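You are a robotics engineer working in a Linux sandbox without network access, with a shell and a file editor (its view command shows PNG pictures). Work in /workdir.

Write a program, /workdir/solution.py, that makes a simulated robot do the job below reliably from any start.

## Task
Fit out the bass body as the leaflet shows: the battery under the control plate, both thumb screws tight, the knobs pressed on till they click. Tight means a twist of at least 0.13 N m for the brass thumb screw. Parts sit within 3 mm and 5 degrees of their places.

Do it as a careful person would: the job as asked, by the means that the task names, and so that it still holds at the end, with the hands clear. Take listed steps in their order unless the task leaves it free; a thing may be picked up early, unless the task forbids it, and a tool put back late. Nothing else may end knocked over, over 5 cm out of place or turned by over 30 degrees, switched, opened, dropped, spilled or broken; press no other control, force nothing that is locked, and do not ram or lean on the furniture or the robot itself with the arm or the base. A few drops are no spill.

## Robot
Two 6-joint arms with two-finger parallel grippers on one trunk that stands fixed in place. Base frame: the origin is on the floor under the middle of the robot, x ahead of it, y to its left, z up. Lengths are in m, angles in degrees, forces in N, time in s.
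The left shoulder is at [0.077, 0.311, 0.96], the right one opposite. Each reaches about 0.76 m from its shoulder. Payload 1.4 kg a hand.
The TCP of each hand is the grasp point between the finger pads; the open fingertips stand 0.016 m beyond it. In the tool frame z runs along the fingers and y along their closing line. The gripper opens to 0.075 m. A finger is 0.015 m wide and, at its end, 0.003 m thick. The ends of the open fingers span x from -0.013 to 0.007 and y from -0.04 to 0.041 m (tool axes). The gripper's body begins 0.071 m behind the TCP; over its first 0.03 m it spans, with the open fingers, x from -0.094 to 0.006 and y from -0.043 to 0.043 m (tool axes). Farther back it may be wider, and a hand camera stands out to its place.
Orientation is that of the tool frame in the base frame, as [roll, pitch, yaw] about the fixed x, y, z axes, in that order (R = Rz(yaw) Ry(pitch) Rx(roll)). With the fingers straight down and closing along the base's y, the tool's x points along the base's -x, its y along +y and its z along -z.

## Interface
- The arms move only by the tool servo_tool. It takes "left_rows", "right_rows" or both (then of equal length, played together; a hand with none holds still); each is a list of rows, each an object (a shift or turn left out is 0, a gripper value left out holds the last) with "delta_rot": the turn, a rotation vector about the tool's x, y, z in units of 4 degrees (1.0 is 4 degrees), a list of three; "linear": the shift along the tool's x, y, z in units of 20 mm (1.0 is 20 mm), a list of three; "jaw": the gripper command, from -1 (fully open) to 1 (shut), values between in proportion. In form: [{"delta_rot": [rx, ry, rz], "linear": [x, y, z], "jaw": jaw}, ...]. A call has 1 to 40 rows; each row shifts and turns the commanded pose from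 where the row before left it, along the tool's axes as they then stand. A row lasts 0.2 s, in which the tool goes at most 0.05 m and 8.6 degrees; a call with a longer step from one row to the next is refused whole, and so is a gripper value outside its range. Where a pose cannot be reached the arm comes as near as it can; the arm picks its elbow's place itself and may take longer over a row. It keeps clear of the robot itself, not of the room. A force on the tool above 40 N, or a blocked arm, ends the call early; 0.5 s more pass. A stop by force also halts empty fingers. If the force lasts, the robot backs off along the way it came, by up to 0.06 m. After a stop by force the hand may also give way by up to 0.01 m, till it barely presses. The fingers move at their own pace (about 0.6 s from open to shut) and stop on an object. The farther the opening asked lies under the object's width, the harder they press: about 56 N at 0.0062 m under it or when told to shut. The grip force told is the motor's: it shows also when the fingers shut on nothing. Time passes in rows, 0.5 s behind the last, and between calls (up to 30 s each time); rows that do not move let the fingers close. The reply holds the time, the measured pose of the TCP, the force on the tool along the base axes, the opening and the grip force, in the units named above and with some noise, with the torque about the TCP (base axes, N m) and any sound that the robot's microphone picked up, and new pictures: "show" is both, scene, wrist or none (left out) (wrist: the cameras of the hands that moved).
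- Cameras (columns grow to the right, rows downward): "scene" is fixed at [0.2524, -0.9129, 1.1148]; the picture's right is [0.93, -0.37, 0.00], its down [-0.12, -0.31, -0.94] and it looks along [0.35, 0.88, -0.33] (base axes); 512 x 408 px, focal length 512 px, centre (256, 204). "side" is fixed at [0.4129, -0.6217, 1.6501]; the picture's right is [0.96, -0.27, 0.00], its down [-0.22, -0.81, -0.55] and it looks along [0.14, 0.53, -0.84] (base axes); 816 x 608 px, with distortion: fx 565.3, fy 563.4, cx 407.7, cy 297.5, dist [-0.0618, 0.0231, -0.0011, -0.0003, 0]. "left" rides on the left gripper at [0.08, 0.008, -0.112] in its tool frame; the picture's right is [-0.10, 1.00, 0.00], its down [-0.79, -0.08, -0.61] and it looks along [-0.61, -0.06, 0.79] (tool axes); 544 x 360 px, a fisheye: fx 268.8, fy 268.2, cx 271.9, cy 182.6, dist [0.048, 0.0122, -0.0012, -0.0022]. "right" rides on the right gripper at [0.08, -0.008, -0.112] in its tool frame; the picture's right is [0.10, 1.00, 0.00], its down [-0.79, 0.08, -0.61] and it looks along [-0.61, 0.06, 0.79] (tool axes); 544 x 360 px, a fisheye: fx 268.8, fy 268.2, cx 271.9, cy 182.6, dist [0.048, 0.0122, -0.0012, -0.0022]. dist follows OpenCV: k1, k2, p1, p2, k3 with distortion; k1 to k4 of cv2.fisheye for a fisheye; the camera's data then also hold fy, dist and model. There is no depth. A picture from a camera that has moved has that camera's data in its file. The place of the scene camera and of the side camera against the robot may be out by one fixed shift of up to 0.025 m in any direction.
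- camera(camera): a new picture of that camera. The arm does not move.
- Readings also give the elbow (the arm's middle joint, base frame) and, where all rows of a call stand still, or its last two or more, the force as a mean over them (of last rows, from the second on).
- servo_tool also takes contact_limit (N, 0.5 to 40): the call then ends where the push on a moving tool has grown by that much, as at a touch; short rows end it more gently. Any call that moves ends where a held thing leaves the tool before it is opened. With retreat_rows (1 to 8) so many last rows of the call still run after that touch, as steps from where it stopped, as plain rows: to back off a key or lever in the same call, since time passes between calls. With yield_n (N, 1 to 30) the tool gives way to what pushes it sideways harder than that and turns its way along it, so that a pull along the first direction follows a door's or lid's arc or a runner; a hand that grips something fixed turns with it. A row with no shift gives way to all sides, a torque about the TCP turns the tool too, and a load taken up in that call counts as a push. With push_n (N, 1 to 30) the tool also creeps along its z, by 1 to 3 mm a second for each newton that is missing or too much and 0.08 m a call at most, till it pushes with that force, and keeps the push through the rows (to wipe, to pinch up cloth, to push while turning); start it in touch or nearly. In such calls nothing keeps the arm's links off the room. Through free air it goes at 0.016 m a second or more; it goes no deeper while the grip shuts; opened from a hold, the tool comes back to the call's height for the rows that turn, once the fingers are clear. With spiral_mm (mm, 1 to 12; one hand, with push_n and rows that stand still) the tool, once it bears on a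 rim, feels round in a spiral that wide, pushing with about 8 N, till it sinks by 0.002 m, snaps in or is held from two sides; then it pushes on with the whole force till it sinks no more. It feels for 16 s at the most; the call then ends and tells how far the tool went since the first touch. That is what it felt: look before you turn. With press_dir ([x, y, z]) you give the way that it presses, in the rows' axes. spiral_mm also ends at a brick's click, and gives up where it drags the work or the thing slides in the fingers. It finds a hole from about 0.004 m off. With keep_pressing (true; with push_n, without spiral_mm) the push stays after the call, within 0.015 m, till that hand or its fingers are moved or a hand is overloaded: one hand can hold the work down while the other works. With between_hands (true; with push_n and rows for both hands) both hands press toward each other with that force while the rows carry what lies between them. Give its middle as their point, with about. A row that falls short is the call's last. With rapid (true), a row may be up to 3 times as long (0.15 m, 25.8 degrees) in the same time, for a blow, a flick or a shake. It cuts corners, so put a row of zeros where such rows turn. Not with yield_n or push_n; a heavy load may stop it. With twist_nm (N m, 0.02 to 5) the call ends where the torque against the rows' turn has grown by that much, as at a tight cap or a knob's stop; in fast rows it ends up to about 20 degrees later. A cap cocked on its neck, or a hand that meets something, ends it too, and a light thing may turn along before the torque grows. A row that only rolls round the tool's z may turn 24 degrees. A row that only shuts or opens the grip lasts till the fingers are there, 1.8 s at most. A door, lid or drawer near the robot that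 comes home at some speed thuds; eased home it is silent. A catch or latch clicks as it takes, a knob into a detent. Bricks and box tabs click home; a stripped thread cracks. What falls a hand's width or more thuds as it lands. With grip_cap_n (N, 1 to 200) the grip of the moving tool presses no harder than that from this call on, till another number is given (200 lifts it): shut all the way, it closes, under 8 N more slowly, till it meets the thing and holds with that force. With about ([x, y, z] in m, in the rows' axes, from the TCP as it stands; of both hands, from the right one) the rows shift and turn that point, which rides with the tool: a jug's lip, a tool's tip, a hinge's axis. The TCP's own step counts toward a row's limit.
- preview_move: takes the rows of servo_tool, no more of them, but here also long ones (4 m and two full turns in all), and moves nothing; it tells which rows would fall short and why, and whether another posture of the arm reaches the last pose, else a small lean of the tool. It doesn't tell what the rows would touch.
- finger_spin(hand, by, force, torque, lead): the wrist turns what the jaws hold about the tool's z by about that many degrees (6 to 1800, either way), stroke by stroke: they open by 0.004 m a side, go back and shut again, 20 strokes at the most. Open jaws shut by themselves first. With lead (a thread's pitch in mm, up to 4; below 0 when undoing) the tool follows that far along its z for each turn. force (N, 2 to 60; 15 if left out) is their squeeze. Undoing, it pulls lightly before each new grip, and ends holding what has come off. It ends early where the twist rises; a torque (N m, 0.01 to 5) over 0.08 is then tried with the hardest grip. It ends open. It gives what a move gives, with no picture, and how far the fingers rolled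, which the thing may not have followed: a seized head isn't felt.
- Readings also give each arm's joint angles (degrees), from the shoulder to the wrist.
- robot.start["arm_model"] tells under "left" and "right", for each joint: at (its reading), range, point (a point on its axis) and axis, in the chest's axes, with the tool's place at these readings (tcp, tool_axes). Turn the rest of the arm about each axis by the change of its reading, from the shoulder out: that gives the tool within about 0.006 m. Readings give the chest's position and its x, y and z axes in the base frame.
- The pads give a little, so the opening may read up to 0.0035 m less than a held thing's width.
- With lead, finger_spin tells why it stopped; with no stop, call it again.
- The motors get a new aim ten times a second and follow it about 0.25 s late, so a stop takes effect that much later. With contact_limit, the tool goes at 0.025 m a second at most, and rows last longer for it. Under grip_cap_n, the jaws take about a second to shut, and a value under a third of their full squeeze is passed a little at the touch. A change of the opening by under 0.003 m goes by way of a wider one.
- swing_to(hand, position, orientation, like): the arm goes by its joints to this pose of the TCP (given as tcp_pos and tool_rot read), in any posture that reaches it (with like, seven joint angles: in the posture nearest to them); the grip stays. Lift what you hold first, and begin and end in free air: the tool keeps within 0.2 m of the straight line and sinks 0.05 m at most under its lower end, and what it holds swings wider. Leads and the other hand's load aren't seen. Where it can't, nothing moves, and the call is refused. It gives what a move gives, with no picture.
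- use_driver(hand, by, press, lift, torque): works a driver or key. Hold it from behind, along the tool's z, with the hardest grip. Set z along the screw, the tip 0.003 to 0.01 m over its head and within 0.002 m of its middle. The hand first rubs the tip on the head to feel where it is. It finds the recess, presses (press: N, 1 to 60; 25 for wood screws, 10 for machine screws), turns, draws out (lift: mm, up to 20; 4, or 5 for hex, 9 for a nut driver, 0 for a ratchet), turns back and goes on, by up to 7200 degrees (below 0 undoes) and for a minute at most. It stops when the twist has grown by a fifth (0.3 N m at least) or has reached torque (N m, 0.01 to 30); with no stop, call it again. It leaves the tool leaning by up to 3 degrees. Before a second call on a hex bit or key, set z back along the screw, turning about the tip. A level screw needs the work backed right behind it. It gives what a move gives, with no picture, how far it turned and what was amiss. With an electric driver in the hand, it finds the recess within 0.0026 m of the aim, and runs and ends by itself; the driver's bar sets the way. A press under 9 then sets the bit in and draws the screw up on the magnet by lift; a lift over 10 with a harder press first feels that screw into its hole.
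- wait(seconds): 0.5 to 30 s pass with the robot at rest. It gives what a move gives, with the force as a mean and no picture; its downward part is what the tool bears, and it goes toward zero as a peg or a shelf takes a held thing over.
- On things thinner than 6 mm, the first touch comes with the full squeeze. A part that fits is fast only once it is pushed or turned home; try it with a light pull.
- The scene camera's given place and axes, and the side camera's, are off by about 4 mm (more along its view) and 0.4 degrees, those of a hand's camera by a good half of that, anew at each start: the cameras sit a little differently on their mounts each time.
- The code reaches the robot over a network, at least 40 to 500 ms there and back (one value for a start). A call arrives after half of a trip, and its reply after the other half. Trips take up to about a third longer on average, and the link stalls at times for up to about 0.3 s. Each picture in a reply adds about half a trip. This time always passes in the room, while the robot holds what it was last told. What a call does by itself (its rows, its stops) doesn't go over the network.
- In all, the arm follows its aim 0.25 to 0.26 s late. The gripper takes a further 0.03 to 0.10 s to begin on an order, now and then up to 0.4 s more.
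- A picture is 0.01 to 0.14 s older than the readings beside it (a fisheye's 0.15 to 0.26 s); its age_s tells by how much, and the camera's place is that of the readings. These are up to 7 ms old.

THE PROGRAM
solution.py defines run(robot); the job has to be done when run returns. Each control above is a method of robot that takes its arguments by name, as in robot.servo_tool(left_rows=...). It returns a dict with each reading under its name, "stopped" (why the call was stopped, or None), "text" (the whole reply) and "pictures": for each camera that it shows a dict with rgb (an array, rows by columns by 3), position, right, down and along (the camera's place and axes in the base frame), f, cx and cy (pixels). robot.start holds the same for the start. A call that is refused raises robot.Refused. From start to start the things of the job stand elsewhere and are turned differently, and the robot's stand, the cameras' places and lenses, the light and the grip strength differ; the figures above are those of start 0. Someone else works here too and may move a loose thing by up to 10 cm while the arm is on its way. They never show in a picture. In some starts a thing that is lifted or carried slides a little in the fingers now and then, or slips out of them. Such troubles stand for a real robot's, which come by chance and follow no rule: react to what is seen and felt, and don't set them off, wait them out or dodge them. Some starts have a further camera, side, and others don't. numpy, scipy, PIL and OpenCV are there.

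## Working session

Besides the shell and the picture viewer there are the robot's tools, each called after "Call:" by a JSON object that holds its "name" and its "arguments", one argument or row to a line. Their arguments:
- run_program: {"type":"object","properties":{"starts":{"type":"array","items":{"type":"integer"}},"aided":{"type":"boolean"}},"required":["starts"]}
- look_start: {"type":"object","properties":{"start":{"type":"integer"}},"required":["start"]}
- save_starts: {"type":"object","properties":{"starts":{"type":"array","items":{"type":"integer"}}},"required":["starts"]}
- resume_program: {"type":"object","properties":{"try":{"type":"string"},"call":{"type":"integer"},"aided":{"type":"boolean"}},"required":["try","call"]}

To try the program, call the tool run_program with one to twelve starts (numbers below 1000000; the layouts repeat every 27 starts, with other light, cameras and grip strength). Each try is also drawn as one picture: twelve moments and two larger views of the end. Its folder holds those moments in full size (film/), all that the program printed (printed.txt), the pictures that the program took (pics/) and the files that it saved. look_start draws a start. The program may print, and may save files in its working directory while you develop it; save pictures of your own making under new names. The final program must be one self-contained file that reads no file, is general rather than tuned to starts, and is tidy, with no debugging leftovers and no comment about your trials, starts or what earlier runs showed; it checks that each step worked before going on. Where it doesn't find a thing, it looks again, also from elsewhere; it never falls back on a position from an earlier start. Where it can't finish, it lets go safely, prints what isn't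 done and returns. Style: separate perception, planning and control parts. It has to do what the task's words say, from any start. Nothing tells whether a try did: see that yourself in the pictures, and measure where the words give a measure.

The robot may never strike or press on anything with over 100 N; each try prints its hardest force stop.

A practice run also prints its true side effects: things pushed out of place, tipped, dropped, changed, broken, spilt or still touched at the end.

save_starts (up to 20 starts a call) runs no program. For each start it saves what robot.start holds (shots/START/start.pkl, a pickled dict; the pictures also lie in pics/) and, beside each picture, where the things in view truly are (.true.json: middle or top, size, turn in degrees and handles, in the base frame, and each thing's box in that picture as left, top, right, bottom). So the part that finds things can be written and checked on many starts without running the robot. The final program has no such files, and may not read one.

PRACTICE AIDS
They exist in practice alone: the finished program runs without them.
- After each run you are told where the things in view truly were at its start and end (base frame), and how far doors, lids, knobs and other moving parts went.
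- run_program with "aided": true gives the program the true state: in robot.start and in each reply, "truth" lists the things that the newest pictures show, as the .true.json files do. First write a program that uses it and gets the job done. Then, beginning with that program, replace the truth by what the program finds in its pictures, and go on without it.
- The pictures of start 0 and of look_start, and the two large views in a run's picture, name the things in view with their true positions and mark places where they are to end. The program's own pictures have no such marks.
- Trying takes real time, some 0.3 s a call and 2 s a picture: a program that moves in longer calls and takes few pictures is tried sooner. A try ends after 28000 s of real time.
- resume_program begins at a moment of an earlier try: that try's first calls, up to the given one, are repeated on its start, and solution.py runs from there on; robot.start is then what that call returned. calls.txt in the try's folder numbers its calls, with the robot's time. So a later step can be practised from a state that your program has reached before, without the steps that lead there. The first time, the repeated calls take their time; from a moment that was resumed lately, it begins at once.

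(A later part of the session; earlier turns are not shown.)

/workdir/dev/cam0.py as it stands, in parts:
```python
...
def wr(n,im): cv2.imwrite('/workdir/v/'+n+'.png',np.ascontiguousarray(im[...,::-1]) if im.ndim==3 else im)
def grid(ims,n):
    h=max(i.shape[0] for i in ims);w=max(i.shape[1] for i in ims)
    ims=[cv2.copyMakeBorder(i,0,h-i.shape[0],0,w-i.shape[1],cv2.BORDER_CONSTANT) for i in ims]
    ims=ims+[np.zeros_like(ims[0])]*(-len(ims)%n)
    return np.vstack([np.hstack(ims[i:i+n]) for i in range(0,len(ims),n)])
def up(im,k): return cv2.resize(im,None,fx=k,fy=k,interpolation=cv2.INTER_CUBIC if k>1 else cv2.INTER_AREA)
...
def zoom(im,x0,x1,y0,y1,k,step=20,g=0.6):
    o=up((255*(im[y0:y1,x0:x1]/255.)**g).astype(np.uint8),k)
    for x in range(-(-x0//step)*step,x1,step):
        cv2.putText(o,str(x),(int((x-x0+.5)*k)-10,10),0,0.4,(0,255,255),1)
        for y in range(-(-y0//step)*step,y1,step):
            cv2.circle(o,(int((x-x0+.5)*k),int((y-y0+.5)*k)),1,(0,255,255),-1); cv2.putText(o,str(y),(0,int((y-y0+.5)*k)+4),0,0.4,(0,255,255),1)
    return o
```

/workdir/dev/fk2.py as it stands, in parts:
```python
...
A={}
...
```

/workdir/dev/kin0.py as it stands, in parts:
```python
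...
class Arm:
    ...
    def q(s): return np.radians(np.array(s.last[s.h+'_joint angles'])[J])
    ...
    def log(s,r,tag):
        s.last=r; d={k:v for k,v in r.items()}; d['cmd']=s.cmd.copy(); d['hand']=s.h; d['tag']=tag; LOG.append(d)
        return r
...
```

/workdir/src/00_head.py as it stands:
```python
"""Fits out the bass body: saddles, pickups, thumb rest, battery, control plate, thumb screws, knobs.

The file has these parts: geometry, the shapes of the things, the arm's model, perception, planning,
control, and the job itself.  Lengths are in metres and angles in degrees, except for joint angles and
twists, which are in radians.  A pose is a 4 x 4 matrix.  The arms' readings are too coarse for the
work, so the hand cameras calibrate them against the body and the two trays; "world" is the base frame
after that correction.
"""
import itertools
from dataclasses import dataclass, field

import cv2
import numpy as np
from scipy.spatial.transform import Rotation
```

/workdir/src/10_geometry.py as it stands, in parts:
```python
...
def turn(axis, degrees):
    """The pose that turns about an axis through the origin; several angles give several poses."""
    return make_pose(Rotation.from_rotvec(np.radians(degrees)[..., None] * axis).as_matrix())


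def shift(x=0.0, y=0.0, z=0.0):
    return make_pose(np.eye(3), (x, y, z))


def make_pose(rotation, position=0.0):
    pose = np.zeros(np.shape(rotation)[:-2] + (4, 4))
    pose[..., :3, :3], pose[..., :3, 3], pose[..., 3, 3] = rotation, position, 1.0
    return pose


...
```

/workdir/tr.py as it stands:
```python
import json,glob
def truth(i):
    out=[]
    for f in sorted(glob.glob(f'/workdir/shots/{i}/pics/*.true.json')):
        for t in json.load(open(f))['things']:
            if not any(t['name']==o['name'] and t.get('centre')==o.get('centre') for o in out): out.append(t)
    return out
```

```bash
cd /workdir && cat dev/ba.py dev/fk2.py
```

```text
from sfm import *
from scipy.optimize import least_squares
import scipy.sparse as sp
G0=dict(lx=21.1,ly=95.5,ax=92.7,ay=21.1,bx=125.4,by=-21.2,cw=29.15,ch=56.25,vx=-23.05,vy=-84.55,vw=116.,vh=40.,hd=74.3,hs=5.,
        L0=134.,L1=83.,R0=154.,R1=93.,rw=0.,rh=8.,rr=3.5,ri=3.5,ro=3.5,felt=7.,low=7.,top=43.)
def rect(cx,cy,w,h,z,nx,ny,m):
    P=[];O=[]
    for ax,n in ((0,ny),(1,nx)):
        for s in (1,-1):
            half=(w/2,h/2); t=np.linspace(-1,1,n)*(half[1-ax]-m) if n>1 else np.zeros(1)
            p=np.zeros((n,3));p[:,ax]=s*half[ax];p[:,1-ax]=t;o=np.zeros((n,3));o[:,ax]=s
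            P.append(p+[cx,cy,z]);O.append(o)
    return np.vstack(P),np.vstack(O)
def body(g):
    R=[rect(0,0,g['lx'],g['ly'],0,5,23,3),rect(g['ax'],g['ay'],g['cw'],g['ch'],0,7,13,3),rect(g['bx'],g['by'],g['cw'],g['ch'],0,7,13,3),rect(g['vx'],g['vy'],g['vw'],g['vh'],0,28,9,3)]+[rect(g['vx']+s*g['hd'],g['vy'],g['hs'],g['hs'],0,1,1,0) for s in(1,-1)]
    return np.vstack([r[0] for r in R])/1000,np.vstack([r[1] for r in R])
def tray(g,k,eye):
    P,O=rect(0,0,2*g[k+'0'],2*g[k+'1'],0,30,18,10); d=eye*1000-P; s=(d*O).sum(1)/d[:,2]
    r=g['rr']; n=(O-s[:,None]*[0,0,1])/np.hypot(1,s)[:,None]
    zi=P+[0,0,g['felt']]-g['ri']*n-O*g['rw']; ti=P+[0,0,g['rh']]-r*n-O*g['rw']
    zo=P+[0,0,g['low']]+g['ro']*n+O*g['rw']; to=P+[0,0,g['rh']]+r*n+O*g['rw']
    return np.vstack([np.where(s[:,None]>0,ti,zi),np.where(s[:,None]>0,zo,to)])/1000,np.vstack([O,-O])
def search(c,P,O,mask,k):
    t=np.cross([0,0,1.],O); u=c.proj(P); tu=c.proj(P+t*1e-4)-u; tu/=np.linalg.norm(tu,axis=1)[:,None]; n=tu[:,::-1]*[1,-1]
    n*=np.sign(((c.proj(P+O*1e-4)-u)*n).sum(1))[:,None]
    s=np.arange(-k-1.5,k+1.6,0.5); Q=(u[:,None,None]+n[:,None,None]*s[None,:,None,None]+tu[:,None,None]*np.array([-1.3,0,1.3])[None,None,:,None]).astype(np.float32).reshape(len(P),-1,2)
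    I=cv2.remap(c.p['rgb'].astype(np.float32),Q[...,0],Q[...,1],cv2.INTER_CUBIC).reshape(len(P),len(s),3,3).mean(2)
    ok=cv2.remap(mask,Q[...,0],Q[...,1],0).min(1)>0
    f=I[...,0]-I[...,2]; d=(f[:,3:]-f[:,:-3])/(I[...,0].max(1)[:,None]+20); sm=(s[3:]+s[:-3])/2
    j=d[:,1:-1].argmax(1)+1; i=np.arange(len(P)); a,b,cc=d[i,j-1],d[i,j],d[i,j+1]
    ok&=(b>0.05)&(b>=a)&(b>=cc)&(np.linalg.norm(P-c.T[:3,3],axis=1)<0.45)
    return u+n*(sm[j]+0.25*(a-cc)/np.minimum(a-2*b+cc,-1e-9))[:,None],n,ok
def model(g,tr,h,T):
    Pb,Ob=body(g); k='L' if h=='left' else 'R'; TT=pose(Rz(tr[2]),[tr[0]/1000,tr[1]/1000,-g['top']/1000])
    Pt,Ot=tray(g,k,(inv(TT)@T)[:3,3]); return np.vstack([Pb,Pt@TT[:3,:3].T+TT[:3,3]]),np.vstack([Ob,Ot@TT[:3,:3].T])
def nud(T,x): return pose(rv(x[3:])@T[:3,:3],T[:3,3]+x[:3])
if __name__=='__main__':
    S=pickle.load(open('solve7.pkl','rb')); V=[];TR={}
    for n,(ox,oy) in {0:(0.603,0.053),9:(0.503,-0.047),20:(0.453,0.103),14:(0.553,-0.097)}.items():
        L=pickle.load(open(f'../runs/007_start{n}/log.pkl','rb'))
        b=[t for t in L[0]['truth'] if 'body' in t['name']][0]; TB=pose(Rz(b['yaw']),b['centre'])@pose(np.eye(3),[-0.117,0.009,0.014])
        for h,p in (('left',(0.063-0.117,0.283)),('right',(0.064-0.117,-0.299))):
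            TR[n,h]=np.r_[(inv(TB)@[ox+p[0],oy+p[1],0,1])[:2]*1000,-b['yaw']]
        for (m,i),(T,s,w,h) in S.items():
            if m==n and s>0.88 and w>1.5: V.append(dict(n=n,i=i,h=h,c=Cam(L[i]['pictures'][h],T)))
    M={h:gripmask(h) for h in('left','right')}; g=dict(G0)
    names=[k for k in g if k not in('vw','hs','top')]; keys=list(TR); IN={k:np.zeros(3) for k in keys}; NB=len(body(g)[0])
    def resid(v,g,tr,inn,T):
        c=v['c']; P,O=model(g,tr,v['h'],T); u=c.pc((P-T[:3,3])@T[:3,:3]); u=(u-c.c)*(1+inn[0]/100)+c.c+inn[1:]
        return ((u-v['e'])*v['nn']).sum(1)
    for it,k in enumerate([14,14,10,8,5,4,3,3,3,3,3,3,3,3,3,3,3,3]):
        NG=len(names)+6*len(keys); Hs=np.zeros((NG,NG));bs=np.zeros(NG);allr=[]
        for v in V:
            key=(v['n'],v['h']);tr=TR[key];inn=IN[key];T=v['c'].T
            v['e'],v['nn'],ok=search(v['c'],*model(g,tr,v['h'],T),M[v['h']],k)
            r=resid(v,g,tr,inn,T); sc=np.where(np.arange(len(r))<NB,0.4,max(0.4,(k-2)/3)); w=ok/(1+(r/sc)**2)**2/sc**2; r=np.where(ok,r,0); allr.append(np.where(ok,r,np.nan))
            A=np.array([(resid(v,g,tr,inn,nud(T,e*1e-6))-resid(v,g,tr,inn,T))/1e-6 for e in np.eye(6)]).T
            B=np.zeros((len(r),NG)); r0=resid(v,g,tr,inn,T)
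            if it>1:
                for j,nm in enumerate(names): B[:,j]=(resid(v,{**g,nm:g[nm]+1e-3},tr,inn,T)-r0)/1e-3
            o=len(names)+6*keys.index(key)
            for j,e in enumerate(np.eye(3)):
                B[:,o+j]=(resid(v,g,tr+e*1e-4,inn,T)-r0)/1e-4
                if it>99: B[:,o+3+j]=(resid(v,g,tr,inn+e*1e-3,T)-r0)/1e-3
            w*=(np.abs(A).max(1)<1e4)&(np.abs(B).max(1)<100)
            Hi=np.linalg.inv(A.T@(A*w[:,None])+np.eye(6)*1e3);AB=A.T@(B*w[:,None]);a=A.T@(w*r)
            Hs+=B.T@(B*w[:,None])-AB.T@Hi@AB;bs+=B.T@(w*r)-AB.T@Hi@a; v['s']=(Hi,AB,a)
        d=-np.linalg.solve(Hs+np.eye(NG)*0.5,bs)
        for v in V: Hi,AB,a=v['s']; v['c'].T=nud(v['c'].T,-Hi@(a+AB@d))
        for j,nm in enumerate(names): g[nm]+=d[j]
        for j,key in enumerate(keys): o=len(names)+6*j; TR[key]=TR[key]+d[o:o+3];IN[key]=IN[key]+d[o+3:o+6]
        allr=np.abs(allr); print(k,np.nanmedian(allr[:,:NB]).round(3),np.nanmedian(allr[:,NB:NB+96]).round(3),np.nanmedian(allr[:,NB+96:]).round(3))
        if it in(10,17): print({k:round(float(x),2) for k,x in g.items()})
    for k in keys: print(k,TR[k],IN[k])
    pickle.dump([(v['n'],v['i'],v['h'],v['c'].T,v['s'][0]) for v in V],open('ba.pkl','wb'))
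    ims=[]
    for v in V[3::23][:6]:
        im=up(v['c'].p['rgb'],2); P,O=model(g,TR[v['n'],v['h']],v['h'],v['c'].T)
        for u in v['c'].proj(P): cv2.circle(im,tuple(((u*2+0.5)*16).astype(int)),16,(0,255,0),-1,cv2.LINE_AA,4)
        ims.append(im[:450,100:1000])
    wr('a',grid(ims,2))
from sfm import *
from scipy.optimize import least_squares
D={}
for n in (0,9,20,14):
    L=pickle.load(open(f'../runs/007_start{n}/log.pkl','rb')); st=pickle.load(open(f'../shots/{n}/start.pkl','rb'))
    b=[t for t in L[0]['truth'] if 'body' in t['name']][0]; TB=pose(Rz({0:0,9:-2.63,20:-1.9,14:-0.05}[n]),b['centre'])@pose(np.eye(3),[-0.117,0.009,0.014])
    for m,i,h,T,C in pickle.load(open('ba.pkl','rb')):
        if m==n:
            l=L[i];c=Cam(l['pictures'][h]); D.setdefault((n,h),[]).append(dict(k=Kin(st,h),q=np.radians(np.array(l[h+'_joint angles'])[J]),X=inv(read_pose(l,h))@c.T,cT=c.T,T=TB@T,C=C,cmd=l['cmd'],qp=np.radians(np.array(L[i-1][h+'_joint angles'])[J])))
def links(k,q):
    T=np.tile(np.eye(4),(len(q),1,1)); ax=[];pt=[]
    for i in range(6):
        ax.append(T[:,:3,:3]@k.A[i]); pt.append(T[:,:3,:3]@k.P[i]+T[:,:3,3])
        M=np.tile(np.eye(4),(len(q),1,1));M[:,:3,:3]=rv(k.A[i]*(q[:,i:i+1]-k.at[i]));M[:,:3,3]=k.P[i]-M[:,:3,:3]@k.P[i]; T=T@M
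    return np.array(ax),np.array(pt),T@k.T0
def tau(k,q):
    ax,pt,T=links(k,q); g=np.array([0,0,-9.8])
    ms=[(1,1.4,(pt[1]+pt[2])/2),(2,1.0,(pt[2]+pt[3])/2),(3,0.45,(pt[3]+pt[4])/2),(4,0.4,pt[5]),(5,0.7,T[:,:3,3]+T[:,:3,:3]@[-0.035,0,-0.09])]
    return np.array([sum((ax[i]*np.cross(p-pt[i],m*g)).sum(1) for j,m,p in ms if j>=i) for i in range(6)]).T
def se(v): return pose(rv(np.radians(v[3:])),np.array(v[:3])/1000)
A={}
for key,ds in D.items():
    k=ds[0]['k'];XN=pose(Rot.from_matrix([d['X'][:3,:3] for d in ds]).mean().as_matrix(),np.mean([d['X'][:3,3] for d in ds],0))
    q=np.array([k.ik(d['cT']@inv(XN),d['q']) for d in ds])
    A[key]=dict(k=k,XN=XN,q=q,tau=tau(k,q),dir=np.sign(q-[d['qp'] for d in ds]),lag=np.degrees(np.array([k.ik(d['cmd'],d['q']) for d in ds])-q),T=np.array([d['T'] for d in ds]),
      W=np.array([np.linalg.cholesky(np.linalg.inv(d['C']*9+np.diag([0.0003]*3+[0.0005]*3)**2)).T for d in ds]))
def run(use,show=True):
    tot=[]
    for key,a in A.items():
        def res(x):
            p=dict(zip(use,x.reshape(-1,6)));g=lambda n:p.get(n,np.zeros(6))
            q=a['q']+np.radians(g('off')+g('comp')*a['tau']+g('back')*a['dir']+g('lag')*a['lag']+g('gb')*np.tanh(a['tau']/0.05)*[0,0,0,1,1,1]+g('gain')*(a['q']-np.radians([0,40,70,50,90,0])))
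            B=pose(np.eye(3),[0.06,0.3 if key[1]=='left' else -0.3,0.9])
            T=se(g('bt')*[1,1,1,0,0,0])@B@se(g('base')*[1,1,1,1,1,0])@inv(B)@links(a['k'],q)[2]@a['XN']@se(g('cam'))
            e=np.c_[a['T'][:,:3,3]-T[:,:3,3],logR(a['T'][:,:3,:3]@T[:,:3,:3].transpose(0,2,1))]
            return (a['W']@e[...,None])[...,0]
        sd=np.concatenate([dict(off=[3]*6,cam=[3,3,3,.4,.4,.4],bt=[20]*6,base=[20]*3+[1]*3,comp=[.5]*6).get(u,[.5]*6) for u in use])
        s=least_squares(lambda x:np.r_[res(x).ravel(),x/sd*0.7],np.zeros(6*len(use)),loss='cauchy',f_scale=3); r=res(s.x); tot.append(np.median((r**2).sum(1)))
        if show: print(key,len(r),' '.join(f'{u} {v.round(2 if u in ("comp","back","lag","gb") else 1)}' for u,v in zip(use,s.x.reshape(-1,6))))
    print(use,np.array(tot),np.mean(tot).round(2))
if __name__=='__main__':
    for u in ([],['bt'],['bt','back'],['bt','lag'],['bt','back','comp'],['bt','back','gb'],['bt','back','gain'],['base','back'],['base','back','comp'],['base','back','comp','gb','gain']): run(['off','cam']+u,False)
    run(['off','cam','base','back','comp'])
```

View /workdir/start0/pics/000_side.png

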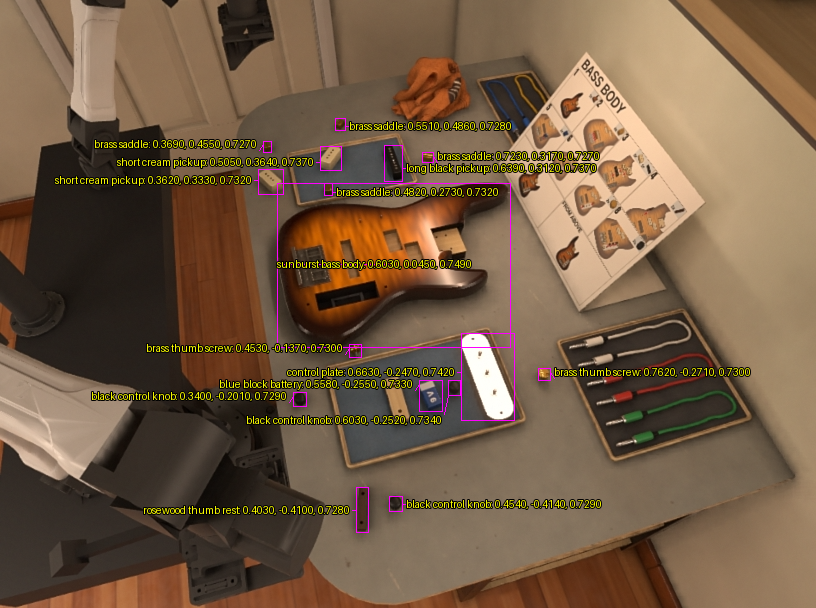

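View /workdir/start0/pics/000_scene.png

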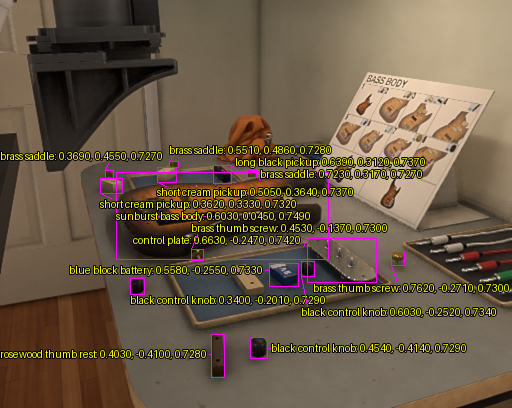

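View /workdir/start0/pics/000_right.png

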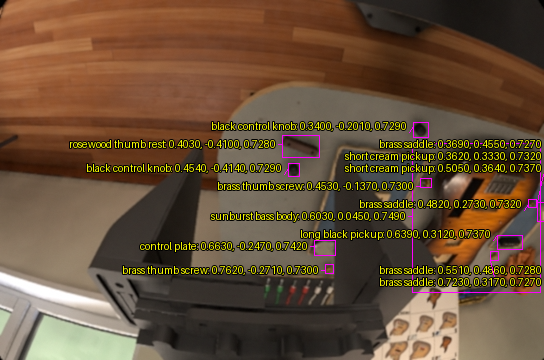

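```bash
cd /workdir && cat dev/sfm.py && python -c "
from tr import truth
for t in truth(0): print(t)
import pickle
s=pickle.load(open('shots/0/start.pkl','rb'));print(s.keys()); print(s['arm_model']); print({k:{a:b for a,b in v.items() if a!='rgb'} for k,v in s['pictures'].items()})
"; ls runs/007_start0 runs/007_start0/pics | head -30
```

```text
from cam0 import *; from kin0 import *
np.set_printoptions(suppress=True,precision=2,linewidth=200)
# body frame: origin on top face, centre of long pocket
X0,X1,Y0,Y1=-0.14,0.26,-0.18,0.16
def grid3(res):
    X,Y=np.meshgrid(np.arange(X0,X1-1e-9,res),np.arange(Y1,Y0+1e-9,-res)); return np.stack([X,Y,0*X],-1)
def gripmask(hand):
    m=np.full((360,544),255,np.uint8)
    p=np.array([(203,136),(190,142),(165,185),(95,235),(80,270),(125,360),(400,360),(395,325),(448,275),(425,235),(375,190),(352,150),(337,150),(330,300),(270,300),(268,272),(200,268),(208,140)])
    if hand=='left': p[:,0]=544-p[:,0]
    cv2.fillPoly(m,[p],0); m=cv2.erode(m,np.ones((13,13)),borderValue=0,borderType=cv2.BORDER_CONSTANT); return m
def warp(c,res,mask=None,z=0,interp=cv2.INTER_LINEAR):
    G=grid3(res); G[...,2]=z
    uv=c.proj(G).astype(np.float32)
    im=cv2.remap(c.p['rgb'].astype(np.float32),uv[...,0],uv[...,1],interp)
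    if mask is None: mask=np.full(c.p['rgb'].shape[:2],255,np.uint8)
    m=cv2.remap(mask,uv[...,0],uv[...,1],cv2.INTER_NEAREST)>0
    d=G-c.T[:3,3]; D=np.linalg.norm(d,axis=-1)
    return im,m*(np.abs(d[...,2])/D**3*0.04).astype(np.float32)
def feat(im,s):
    f=np.clip(im[...,0]-im[...,2],0,255)+20
    f=cv2.GaussianBlur(f,(0,0),s); b=cv2.GaussianBlur(f,(0,0),s*4)
    return (f-b)/(b+20)
def refine(c,ref,W,res,mask,s,its=6):
    G=grid3(res); F=feat(ref,s); gy,gx=np.gradient(F); gx/=res; gy/=-res
    for it in range(its):
        im,w=warp(c,res,mask); f=feat(im,s); e=f-F
        w=w*W*cv2.erode((w>0).astype(np.uint8),np.ones((9,9)))*(cv2.dilate(im[...,2],np.ones((9,9)))<150)
        v=cv2.GaussianBlur(e*e,(0,0),4*s); w=w/(v+np.median(v[w>0])); k=w>0
        P=G[k];g=np.c_[gx[k],gy[k],0*gx[k]]; d=P-c.T[:3,3]
        g[:,2]=-(g[:,0]*d[:,0]+g[:,1]*d[:,1])/d[:,2]
        A=np.c_[g,np.cross(d,g),F[k]]; H=A.T@(A*w[k][:,None])
        x=np.linalg.solve(H+1e-4*np.diag(np.diag(H)),A.T@(w[k]*e[k]))
        c.T=pose(rv(x[3:6])@c.T[:3,:3],c.T[:3,3]+x[:3])
    return np.sum(w*f*F)/np.sqrt(np.sum(w*f*f)*np.sum(w*F*F))
def coarse(c,ref,W,mask):
    res=0.002; r=cv2.resize(ref,(200,170),interpolation=cv2.INTER_AREA); F=feat(r,1)*cv2.resize(W,(200,170))
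    best=None;T0=c.T.copy()
    for a in range(-8,9,2):
      for dz in (-0.015,0,0.015):
        c.T=pose(Rz(a),[0,0,dz])@T0
        im,w=warp(c,res,mask); f=np.clip(feat(im,1),-.3,.3)*(cv2.erode((w>0).astype(np.uint8),np.ones((5,5))))
        s=cv2.matchTemplate(cv2.copyMakeBorder(np.clip(F,-.3,.3),35,35,35,35,0),f,cv2.TM_CCORR); j,i=np.unravel_index(s.argmax(),s.shape)
        if best is None or s.max()>best[0]: best=(s.max(),pose(np.eye(3),[(i-35)*res,-(j-35)*res,0])@c.T)
    c.T=best[1]
def topmask(ref):
    W=(cv2.GaussianBlur(ref[...,0]/(ref[...,2]+10),(0,0),2)>2.2).astype(np.uint8)
    W=cv2.morphologyEx(W,cv2.MORPH_CLOSE,np.ones((101,101)));W=cv2.erode(W,np.ones((31,31)))
    G=grid3(0.0005); W[(G[...,0]<-0.036)&(np.abs(G[...,1])<0.058)]=0; W[(G[...,0]>0.17)&(np.abs(G[...,1]+0.03)<0.07)]=0
    return W.astype(np.float32)
def solve(c,ref,W,hand,init=True):
    m=gripmask(hand)
    if init:
        coarse(c,ref,W,m)
        refine(c,cv2.GaussianBlur(ref,(0,0),1)[::4,::4],W[::4,::4],0.002,m,1.2,10)
    return refine(c,ref[::2,::2].copy(),W[::2,::2],0.001,m,1.0,6)
def mosaic(C,H,res=0.0005,z=0):
    S=0;N=0
    for c,h in zip(C,H):
        im,w=warp(c,res,gripmask(h),z,cv2.INTER_CUBIC); w=cv2.GaussianBlur(cv2.erode(w,np.ones((21,21))),(0,0),4)**2/(1+(cv2.GaussianBlur(im[...,2],(0,0),5)/110)**8)
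        S=S+im*w[...,None];N=N+w
    return (S/(N[...,None]+1e-9)).astype(np.float32)
if __name__=='__main__':
    d=pickle.load(open('../shots/0/start.pkl','rb'))
    c=Cam(d['pictures']['side']); c.T[:3,3]-=[0.603-0.1227,0.045+0.0093,0.765]
    ref,_=warp(c,0.0005); W=topmask(ref)
    L=pickle.load(open('../runs/005_start3/log.pkl','rb'))
    B=[l for l in L if l['tag']=='body']; H=[l['hand'] for l in B]
    TB=pose(Rz(-1),[0.456-0.12,0.038+0.008,0.765])
    C=[Cam(l['pictures'][l['hand']]) for l in B]
    for c in C: c.T=inv(TB)@c.T
    for it in range(5):
        s=np.array([solve(c,ref,W,h,it<2) for c,h in zip(C,H)]); print(s)
        ref=mosaic([c for c,k in zip(C,s) if k>0.6],[c for c,k in zip(H,s) if k>0.6]); W=topmask(ref)
    pickle.dump((ref,W,[c.T for c in C],s),open('ref.pkl','wb'))
    wr('a',rule(up(np.clip(ref*(0.7+0.3*W[...,None]),0,255).astype(np.uint8),1.5),X0,Y1,0.0005/1.5))
{'name': 'sunburst bass body', 'centre': [0.603, 0.045, 0.749], 'size': [0.512, 0.327, 0.057], 'yaw': 0.0, 'tilt': 0, 'foot_top_z': [0.72, 0.777], 'box': [-16, 115, 127, 285]}
{'name': 'long black pickup', 'centre': [0.639, 0.312, 0.737], 'size': [0.02, 0.094, 0.024], 'yaw': -1.0, 'tilt': 0, 'foot_top_z': [0.725, 0.749], 'box': [205, 242, 217, 259]}
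{'name': 'short cream pickup', 'centre': [0.505, 0.364, 0.737], 'size': [0.028, 0.055, 0.024], 'yaw': 141.0, 'tilt': 0, 'foot_top_z': [0.725, 0.749], 'box': [205, 185, 217, 210]}
{'name': 'short cream pickup', 'centre': [0.362, 0.333, 0.732], 'size': [0.028, 0.055, 0.024], 'yaw': -152.0, 'tilt': 0, 'foot_top_z': [0.72, 0.744], 'box': [132, 88, 176, 130]}
{'name': 'brass saddle', 'centre': [0.369, 0.455, 0.727], 'size': [0.022, 0.015, 0.015], 'yaw': 95.0, 'tilt': 0, 'foot_top_z': [0.72, 0.735], 'box': [231, 92, 250, 110]}
{'name': 'brass saddle', 'centre': [0.551, 0.486, 0.728], 'size': [0.022, 0.015, 0.015], 'yaw': -134.0, 'tilt': 0, 'foot_top_z': [0.72, 0.735], 'box': [271, 200, 285, 216]}
{'name': 'brass saddle', 'centre': [0.482, 0.273, 0.732], 'size': [0.022, 0.015, 0.015], 'yaw': 81.0, 'tilt': 0, 'foot_top_z': [0.725, 0.74], 'box': [135, 178, 151, 191]}
{'name': 'brass saddle', 'centre': [0.723, 0.317, 0.727], 'size': [0.022, 0.015, 0.015], 'yaw': 153.0, 'tilt': 0, 'foot_top_z': [0.72, 0.735], 'box': [205, 267, 211, 278]}
{'name': 'rosewood thumb rest', 'centre': [0.403, -0.41, 0.728], 'size': [0.064, 0.014, 0.016], 'yaw': 74.0, 'tilt': 0, 'foot_top_z': [0.72, 0.736], 'box': [-55, 171, -45, 181]}
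{'name': 'blue block battery', 'centre': [0.558, -0.255, 0.733], 'size': [0.048, 0.026, 0.017], 'yaw': 96.0, 'tilt': 0, 'foot_top_z': [0.725, 0.742], 'box': [-11, 213, 6, 228]}
{'name': 'control plate', 'centre': [0.663, -0.247, 0.742], 'size': [0.166, 0.05, 0.029], 'yaw': -90.0, 'tilt': 0, 'foot_top_z': [0.728, 0.757], 'box': [1, 239, 40, 260]}
{'name': 'brass thumb screw', 'centre': [0.453, -0.137, 0.73], 'size': [0.02, 0.02, 0.02], 'yaw': -180.0, 'tilt': 90, 'foot_top_z': [0.718, 0.742]}
{'name': 'brass thumb screw', 'centre': [0.762, -0.271, 0.73], 'size': [0.02, 0.02, 0.02], 'yaw': -43.0, 'tilt': 0, 'foot_top_z': [0.72, 0.74], 'box': [31, 266, 39, 274]}
{'name': 'black control knob', 'centre': [0.34, -0.201, 0.729], 'size': [0.02, 0.02, 0.019], 'yaw': 42.0, 'tilt': 0, 'foot_top_z': [0.72, 0.739], 'box': [-42, 139, -31, 152]}
{'name': 'black control knob', 'centre': [0.603, -0.252, 0.734], 'size': [0.02, 0.02, 0.019], 'yaw': -154.0, 'tilt': 0, 'foot_top_z': [0.725, 0.744], 'box': [3, 228, 13, 238]}
{'name': 'black control knob', 'centre': [0.454, -0.414, 0.729], 'size': [0.02, 0.02, 0.019], 'yaw': -4.0, 'tilt': 0, 'foot_top_z': [0.72, 0.739], 'box': [-49, 186, -41, 195]}
dict_keys(['stopped', 'text', 'time', 'left_tcp_pos', 'left_tool_rot', 'left_wrist_force', 'left_wrist_torque', 'left_finger_gap', 'left_grip_force', 'left_joint angles', 'left_elbow', 'right_tcp_pos', 'right_tool_rot', 'right_wrist_force', 'right_wrist_torque', 'right_finger_gap', 'right_grip_force', 'right_joint angles', 'right_elbow', 'chest position', 'chest axes', 'pictures', 'arm_model'])
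{'left': {'at': [-32.62, 24.77, 0.0, 80.88, 73.58, 90.81, -32.58], 'range': [[-148.0, 173.0], [-88.0, 118.0], [0.0, 0.0], [2.0, 175.0], [-88.0, 88.0], [2.0, 178.0], [-118.0, 118.0]], 'point': [[0.06, 0.3, -0.0409], [0.0769, 0.3108, 0.0], [0.0769, 0.3108, 0.0], [0.17, 0.3704, 0.2397], [0.3824, 0.5063, 0.2314], [0.4165, 0.5281, 0.1579], [0.3833, 0.5075, 0.1221]], 'axis': [[0.0, 0.0, -1.0], [-0.539, 0.8423, 0.0], [0.0, 0.0, 0.0], [-0.539, 0.8423, 0.0], [-0.539, 0.8423, 0.0], [0.8422, 0.539, 0.0134], [-0.0036, -0.0192, 0.9998]], 'slides': [False, False, False, False, False, False, False], 'tcp': [0.3398, 0.51, -0.009], 'tool_axes': [[-1.0, -0.0008, -0.0036], [-0.0009, 0.9998, 0.0192], [0.0036, 0.0192, -0.9998]]}, 'right': {'at': [-35.81, 4.09, 0.0, 91.92, 83.22, 90.73, -35.65], 'range': [[-148.0, 173.0], [-88.0, 118.0], [0.0, 0.0], [2.0, 175.0], [-88.0, 88.0], [2.0, 178.0], [-118.0, 118.0]], 'point': [[0.06, -0.3, -0.0409], [0.0762, -0.3117, 0.0], [0.0762, -0.3117, 0.0], [0.0915, -0.3227, 0.2633], [0.2942, -0.4689, 0.2974], [0.327, -0.4926, 0.2239], [0.2951, -0.4702, 0.1881]], 'axis': [[0.0, 0.0, 1.0], [0.5851, 0.811, 0.0], [0.0, 0.0, 0.0], [0.5851, 0.811, 0.0], [0.5851, 0.811, 0.0], [-0.8109, 0.585, -0.0135], [0.0035, -0.0183, -0.9998]], 'slides': [False, False, False, False, False, False, False], 'tcp': [0.2516, -0.4724, 0.0569], 'tool_axes': [[-1.0, 0.0028, -0.0035], [0.0028, 0.9998, -0.0183], [0.0035, -0.0183, -0.9998]]}}
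{'scene': {'position': array([ 0.2524, -0.9129,  1.1148]), 'right': array([ 0.9306, -0.3661,  0.    ]), 'down': array([-0.122 , -0.3101, -0.9428]), 'along': array([ 0.3452,  0.8774, -0.3333]), 'f': 512.5, 'cx': 256.0, 'cy': 204.0, 'age_s': 0.024}, 'right': {'position': array([ 0.1721, -0.4779,  1.1295]), 'right': array([-0.0932,  0.9955, -0.0181]), 'down': array([0.7848, 0.0847, 0.614 ]), 'along': array([ 0.6127,  0.0429, -0.7892]), 'f': 268.8, 'cx': 271.9, 'cy': 182.6, 'fy': 268.2, 'dist': array([ 0.048 ,  0.0122, -0.0012, -0.0022]), 'model': 'fisheye', 'age_s': 0.173}, 'left': {'position': array([0.2607, 0.5152, 1.0629]), 'right': array([0.0983, 0.995 , 0.0198]), 'down': array([ 0.7844, -0.0897,  0.6137]), 'along': array([ 0.6124, -0.0448, -0.7893]), 'f': 268.8, 'cx': 271.9, 'cy': 182.6, 'fy': 268.2, 'dist': array([ 0.048 ,  0.0122, -0.0012, -0.0022]), 'model': 'fisheye', 'age_s': 0.224}, 'side': {'position': array([ 0.4129, -0.6217,  1.6501]), 'right': array([ 0.9642, -0.2651,  0.    ]), 'down': array([-0.2221, -0.8078, -0.546 ]), 'along': array([ 0.1448,  0.5264, -0.8378]), 'f': 565.3, 'cx': 407.7, 'cy': 297.5, 'fy': 563.4, 'dist': array([-0.0618,  0.0231, -0.0011, -0.0003,  0.    ]), 'model': 'radial', 'age_s': 0.042}}
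runs/007_start0:
calls.txt
film
film.png
log.pkl
pics
printed.txt
solution.py

runs/007_start0/pics:
000_left.json
000_left.png
000_right.json
000_right.png
000_scene.json
000_scene.png
000_side.json
000_side.png
003_left.json
003_left.png
005_left.json
005_left.png
007_left.json
007_left.png
008_left.json
008_left.png
010_left.json
010_left.png
011_left.json
011_left.png
```

```bash
cd /workdir && python -c "
from tr import truth
import numpy as np
for i in range(27):
    o=[]
    for t in truth(i):
        c=t['centre']
        if 'body' in t['name']: b=(c[0],c[1],t['yaw']); continue
        sg=1 if c[1]>0 else -1
        r=np.hypot(c[0]-.06,c[1]-.3*sg); az=np.degrees(np.arctan2(c[1]-.3*sg,c[0]-.06))
        big=any(k in t['name'] for k in ('long','plate'))
        if r>.645 or (big and r>.53) or r<.19: o.append('%s r%.3f y%d t%d'%(t['name'].split()[-1] if 'pickup' not in t['name'] else t['name'].split()[0],r,(t['yaw']-az+90)%180-90,t['tilt']))
    print(i,b,'; '.join(o))
"
```

```text
0 (0.603, 0.045, 0.0) long r0.579 y-2 t0; saddle r0.663 y-28 t0; plate r0.605 y84 t0; screw r0.703 y-45 t0
1 (0.509, -0.059, -1.0) short r0.648 y63 t0; plate r0.584 y78 t1
2 (0.453, -0.004, 0.0) short r0.147 y31 t0
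3 (0.456, 0.038, -1.0) short r0.145 y39 t0; saddle r0.169 y59 t0; knob r0.153 y69 t0
4 (0.507, -0.057, 177.0) 
5 (0.503, -0.006, -3.0) short r0.650 y-23 t0; knob r0.182 y6 t0
6 (0.559, 0.056, -1.0) long r0.599 y-31 t0; plate r0.556 y84 t0
7 (0.603, -0.055, 0.0) long r0.695 y16 t0; plate r0.605 y-85 t0; knob r0.683 y-75 t0
8 (0.603, -0.005, 0.0) long r0.721 y0 t0; plate r0.588 y89 t0; knob r0.677 y43 t0
9 (0.511, -0.058, -3.0) screw r0.178 y79 t0
10 (0.512, -0.012, 0.0) long r0.571 y-85 t0
11 (0.553, -0.005, 0.0) short r0.650 y32 t0; saddle r0.665 y33 t0; plate r0.645 y67 t0
12 (0.51, 0.036, -2.0) 
13 (0.562, 0.109, 1.0) long r0.549 y-8 t0; plate r0.563 y79 t0
14 (0.553, -0.105, 0.0) long r0.662 y36 t0
15 (0.553, -0.064, 0.0) long r0.689 y-45 t0; plate r0.555 y-85 t0; knob r0.660 y1 t0
16 (0.513, 0.001, 0.0) 
17 (0.508, 0.055, 1.0) battery r0.659 y-1 t0
18 (0.605, -0.048, -2.0) long r0.597 y6 t0; saddle r0.672 y-69 t0; saddle r0.733 y14 t0; plate r0.601 y-71 t3; screw r0.724 y-67 t0
19 (0.502, -0.114, -1.0) saddle r0.675 y-72 t0
20 (0.456, 0.088, -2.0) saddle r0.165 y-20 t0; knob r0.155 y-65 t0
21 (0.469, 0.053, -1.0) long r0.546 y-23 t0; saddle r0.161 y53 t0; screw r0.143 y-24 t0
22 (0.605, -0.066, 0.0) saddle r0.688 y77 t0; rest r0.690 y-34 t0; plate r0.605 y-85 t0
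23 (0.557, -0.068, -1.0) short r0.664 y-80 t0; short r0.667 y-70 t0; plate r0.555 y-85 t0
24 (0.517, 0.049, 0.0) battery r0.184 y-45 t0
25 (0.55, 0.012, 0.0) plate r0.553 y89 t0
26 (0.56, -0.064, 2.0) long r0.668 y74 t0; saddle r0.653 y-50 t0; rest r0.655 y-22 t0; plate r0.555 y-85 t0
```

```bash
cd /workdir/dev && python -c "
from cam0 import *; import pickle
L=pickle.load(open('../runs/005_start3/log.pkl','rb'))
ims=[]
for l in L:
    if l['tag'] not in('body','jaw','') and l.get('pictures'):
        ims.append((l['tag'],l['pictures'][l['hand']]['rgb']))
print([t for t,_ in ims])
wr('a',grid([up(i[10:170,180:370],1.3) for t,i in ims][::2][:24],6))
"
```

```text
['rosewood thumb rest', 'blue block battery', 'control plate', 'brass thumb screw', 'brass thumb screw', 'black control knob', 'black control knob', 'black control knob', 'long black pickup', 'short cream pickup', 'short cream pickup', 'brass saddle', 'brass saddle', 'brass saddle', 'brass saddle']
```

View /workdir/v/a.png

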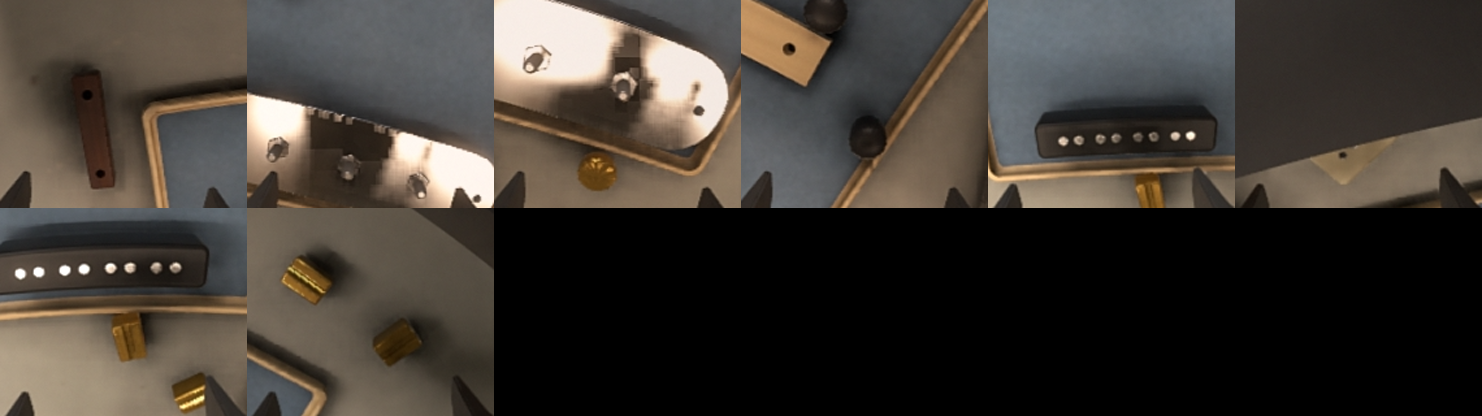

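```bash
cd /workdir/dev && cat > lag.py <<'E'
from fk2 import *
import matplotlib
E
python -c "import matplotlib" ; cat > lag.py <<'E'
from fk2 import *
ims=[]
for key,a in A.items():
    out=[];row=[]
    for j in range(6):
        M=np.c_[np.ones(len(a['q'])),a['dir'][:,j],a['tau'][:,j]]
        s=least_squares(lambda x:np.r_[M@x-a['lag'][:,j],x*0.1],np.zeros(3),loss='soft_l1',f_scale=.05)
        out.append(f"{s.x.round(2)} {np.std(s.fun):.2f}")
        im=np.full((120,240,3),255,np.uint8); cv2.line(im,(0,60),(240,60),(0,0,0)); cv2.rectangle(im,(0,0),(239,119),(0,0,0))
        t=a['tau'][:,j] if j else a['q'][:,0]
        for x,y,d in zip((t-t.min())/(np.ptp(t)+1e-9),a['lag'][:,j],a['dir'][:,j]): cv2.circle(im,(int(10+220*x),int(60-y*45)),2,(255,0,0) if d>0 else (0,0,255),-1)
        row.append(im)
    ims+=row
    print(key,' | '.join(out))
wr('a',grid(ims,6))
print(A[0,'left']['tau'].mean(0))
E
python lag.py
```

```text
(0, 'left') [0.18 0.16 0.  ] 0.14 | [-0.35  0.3   0.03] 0.10 | [-0.26  0.2   0.08] 0.17 | [ 0.16  0.17 -0.03] 0.21 | [-0.    0.22 -0.17] 0.14 | [0.03 0.26 0.12] 0.15
(0, 'right') [0.05 0.1  0.  ] 0.09 | [-0.3   0.36  0.02] 0.17 | [-0.09  0.22  0.02] 0.36 | [-0.1   0.27  0.26] 0.34 | [-0.12  0.23 -0.36] 0.15 | [ 0.2   0.21 -0.23] 0.13
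(9, 'left') [0.03 0.16 0.  ] 0.09 | [-0.36  0.34  0.03] 0.11 | [-0.12  0.17 -0.02] 0.21 | [ 0.2   0.12 -0.1 ] 0.21 | [ 0.06  0.36 -0.14] 0.13 | [ 0.04  0.27 -0.01] 0.12
(9, 'right') [-0.06  0.2   0.  ] 0.07 | [-0.5   0.23  0.05] 0.19 | [-0.39  0.23  0.05] 0.23 | [ 0.16  0.14 -0.1 ] 0.22 | [ 0.04  0.16 -0.33] 0.08 | [0.02 0.22 0.07] 0.12
(20, 'left') [0.08 0.19 0.  ] 0.12 | [ 0.56  0.28 -0.06] 0.27 | [-1.12  0.17  0.24] 0.39 | [-0.15  0.13 -0.28] 0.21 | [-0.01  0.3  -0.12] 0.12 | [ 0.03  0.26 -0.25] 0.15
(20, 'right') [0.02 0.24 0.  ] 0.09 | [-0.86  0.09  0.08] 0.22 | [ 0.81  0.16 -0.12] 0.35 | [-0.09  0.08 -0.24] 0.32 | [ 0.02  0.21 -0.34] 0.05 | [ 0.14  0.23 -0.33] 0.21
(14, 'left') [0.1  0.14 0.  ] 0.07 | [-0.84  0.43  0.1 ] 0.29 | [ 1.3   0.55 -0.33] 0.47 | [ 0.36  0.38 -0.02] 0.32 | [-0.05  0.22  0.25] 0.12 | [0.09 0.34 0.07] 0.09
(14, 'right') [-0.13  0.19  0.  ] 0.14 | [ 0.28  0.35 -0.05] 0.26 | [-1.45  0.26  0.32] 0.38 | [-0.01  0.1  -0.3 ] 0.30 | [-0.05  0.26 -0.7 ] 0.13 | [0.01 0.2  0.31] 0.15
[ 0.    9.11  5.06  0.48  0.04 -0.  ]Traceback (most recent call last):
  File "<string>", line 1, in <module>
    import matplotlib
ModuleNotFoundError: No module named 'matplotlib'
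```

View /workdir/v/a.png

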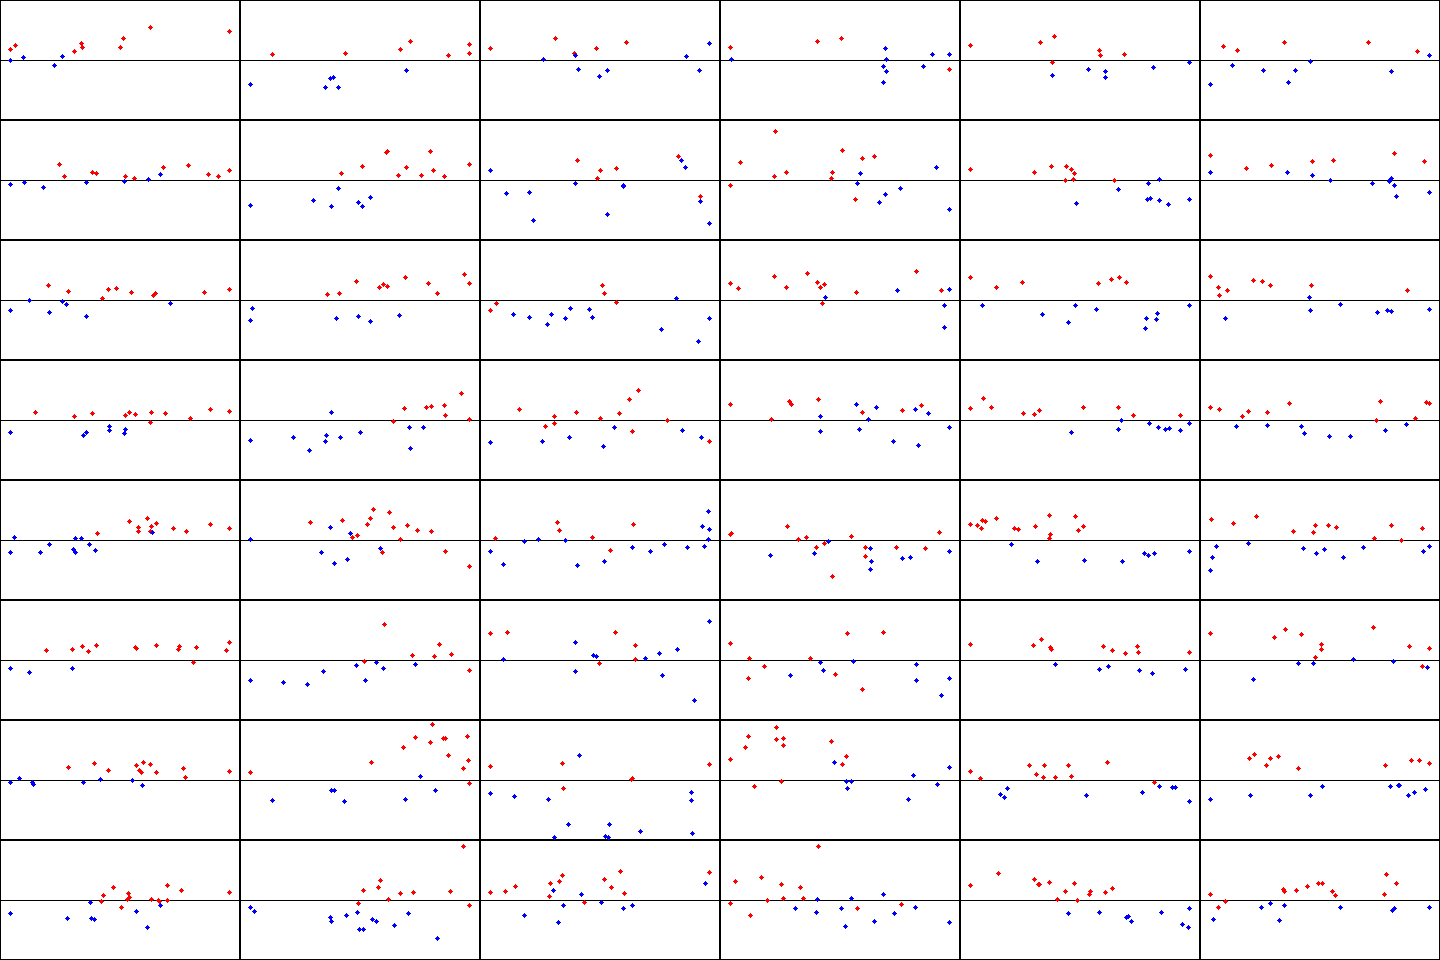

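```bash
cd /workdir && cat > dev/fitconst.py <<'E'
import sys,pickle,glob; sys.path.insert(0,'/workdir/dev')
exec(open('/workdir/src/00_head.py').read()+open('/workdir/src/10_geometry.py').read())
from scipy.optimize import least_squares
D=[]
for f in glob.glob('/workdir/shots/*/start.pkl'):
    s=pickle.load(open(f,'rb'))
    for h in('left','right'):
        m=s['arm_model'][h]; D.append((1 if h=='right' else -1,np.array(m['at'])[[0,1,3,4,5,6]],np.array(m['tcp'])+[0,0,.96],1))
for f in glob.glob('/workdir/runs/007*/log.pkl'):
    for l in pickle.load(open(f,'rb')):
        h=l['hand']; D.append((1 if h=='right' else -1,np.array(l[h+'_joint angles'])[[0,1,3,4,5,6]],np.array(l[h+'_tcp_pos']),.3))
sg=np.array([d[0] for d in D]);q=np.array([d[1] for d in D]);P=np.array([d[2] for d in D]);w=np.array([d[3] for d in D])
def f(x):
    th=np.c_[sg*q[:,0],q[:,1]+x[7],q[:,2]-x[6]-x[7],q[:,3]+x[6],sg*(q[:,4]-90),sg*q[:,5]]
    T=make_pose(np.tile(np.eye(3),(len(q),1,1)),np.c_[0*sg+.06,-.3*sg,0*sg+.96+x[8]])
    for i,(a,l) in enumerate(zip([Z,Y,Y,Y,X,Z],[(x[0],0,0),(0,0,x[1]),(0,0,x[2]),(0,0,x[3]),(0,0,0),(x[4],0,x[5])])): T=T@turn(a,th[:,i])@shift(*l)
    return ((T[:,:3,3]-P)*w[:,None]).ravel()*1000
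x0=[.02,.264,.2523,.074,.044,.1665,13.76,0,0]
s=least_squares(f,x0,x_scale='jac');print(s.x.round(5),np.std(f(x0)),np.std(s.fun),np.std(s.fun[:200]))
E
python dev/fitconst.py; python -c "import scipy,cv2,numpy,sys;print(scipy.__version__,cv2.__version__,numpy.__version__,sys.version)"
cd dev; python -c "
from cam0 import *; import pickle,glob
S={'left':[],'right':[]}
for f in sorted(glob.glob('../shots/*/start.pkl')):
    s=pickle.load(open(f,'rb'))
    for h in S: S[h].append(s['pictures'][h])
for h in S:
    print(np.array([[p['f'],p['fy'],p['cx'],p['cy'],*p['rgb'].shape[:2]] for p in S[h]]).std(0))
ims=[]
for n in (0,9):
  L=pickle.load(open(f'../runs/007_start{n}/log.pkl','rb'))
  for h in ('right',):
    I=np.array([l['pictures'][h]['rgb'] for l in L if l['hand']==h and l['tag']=='cal' and l.get('pictures')])
    ims.append(zoom(np.percentile(I,70,axis=0).astype(np.uint8),60,480,120,360,2))
wr('a',grid(ims,2))
"
```

```text
[2.003000e-02 2.639800e-01 2.522000e-01 7.407000e-02 4.400000e-02
 1.662400e-01 1.376273e+01 3.940000e-03 3.000000e-05] 0.09005663030177037 0.06975174545235033 0.03423803694953047
1.16.1 4.12.0 2.3.5 3.13.15 (main, Aug  5 2026, 12:25:43) [GCC 15.3.0]
[1.13686838e-13 1.13686838e-13 1.70530257e-13 1.13686838e-13
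 0.00000000e+00 0.00000000e+00]
[1.13686838e-13 1.13686838e-13 1.70530257e-13 1.13686838e-13
 0.00000000e+00 0.00000000e+00]
```

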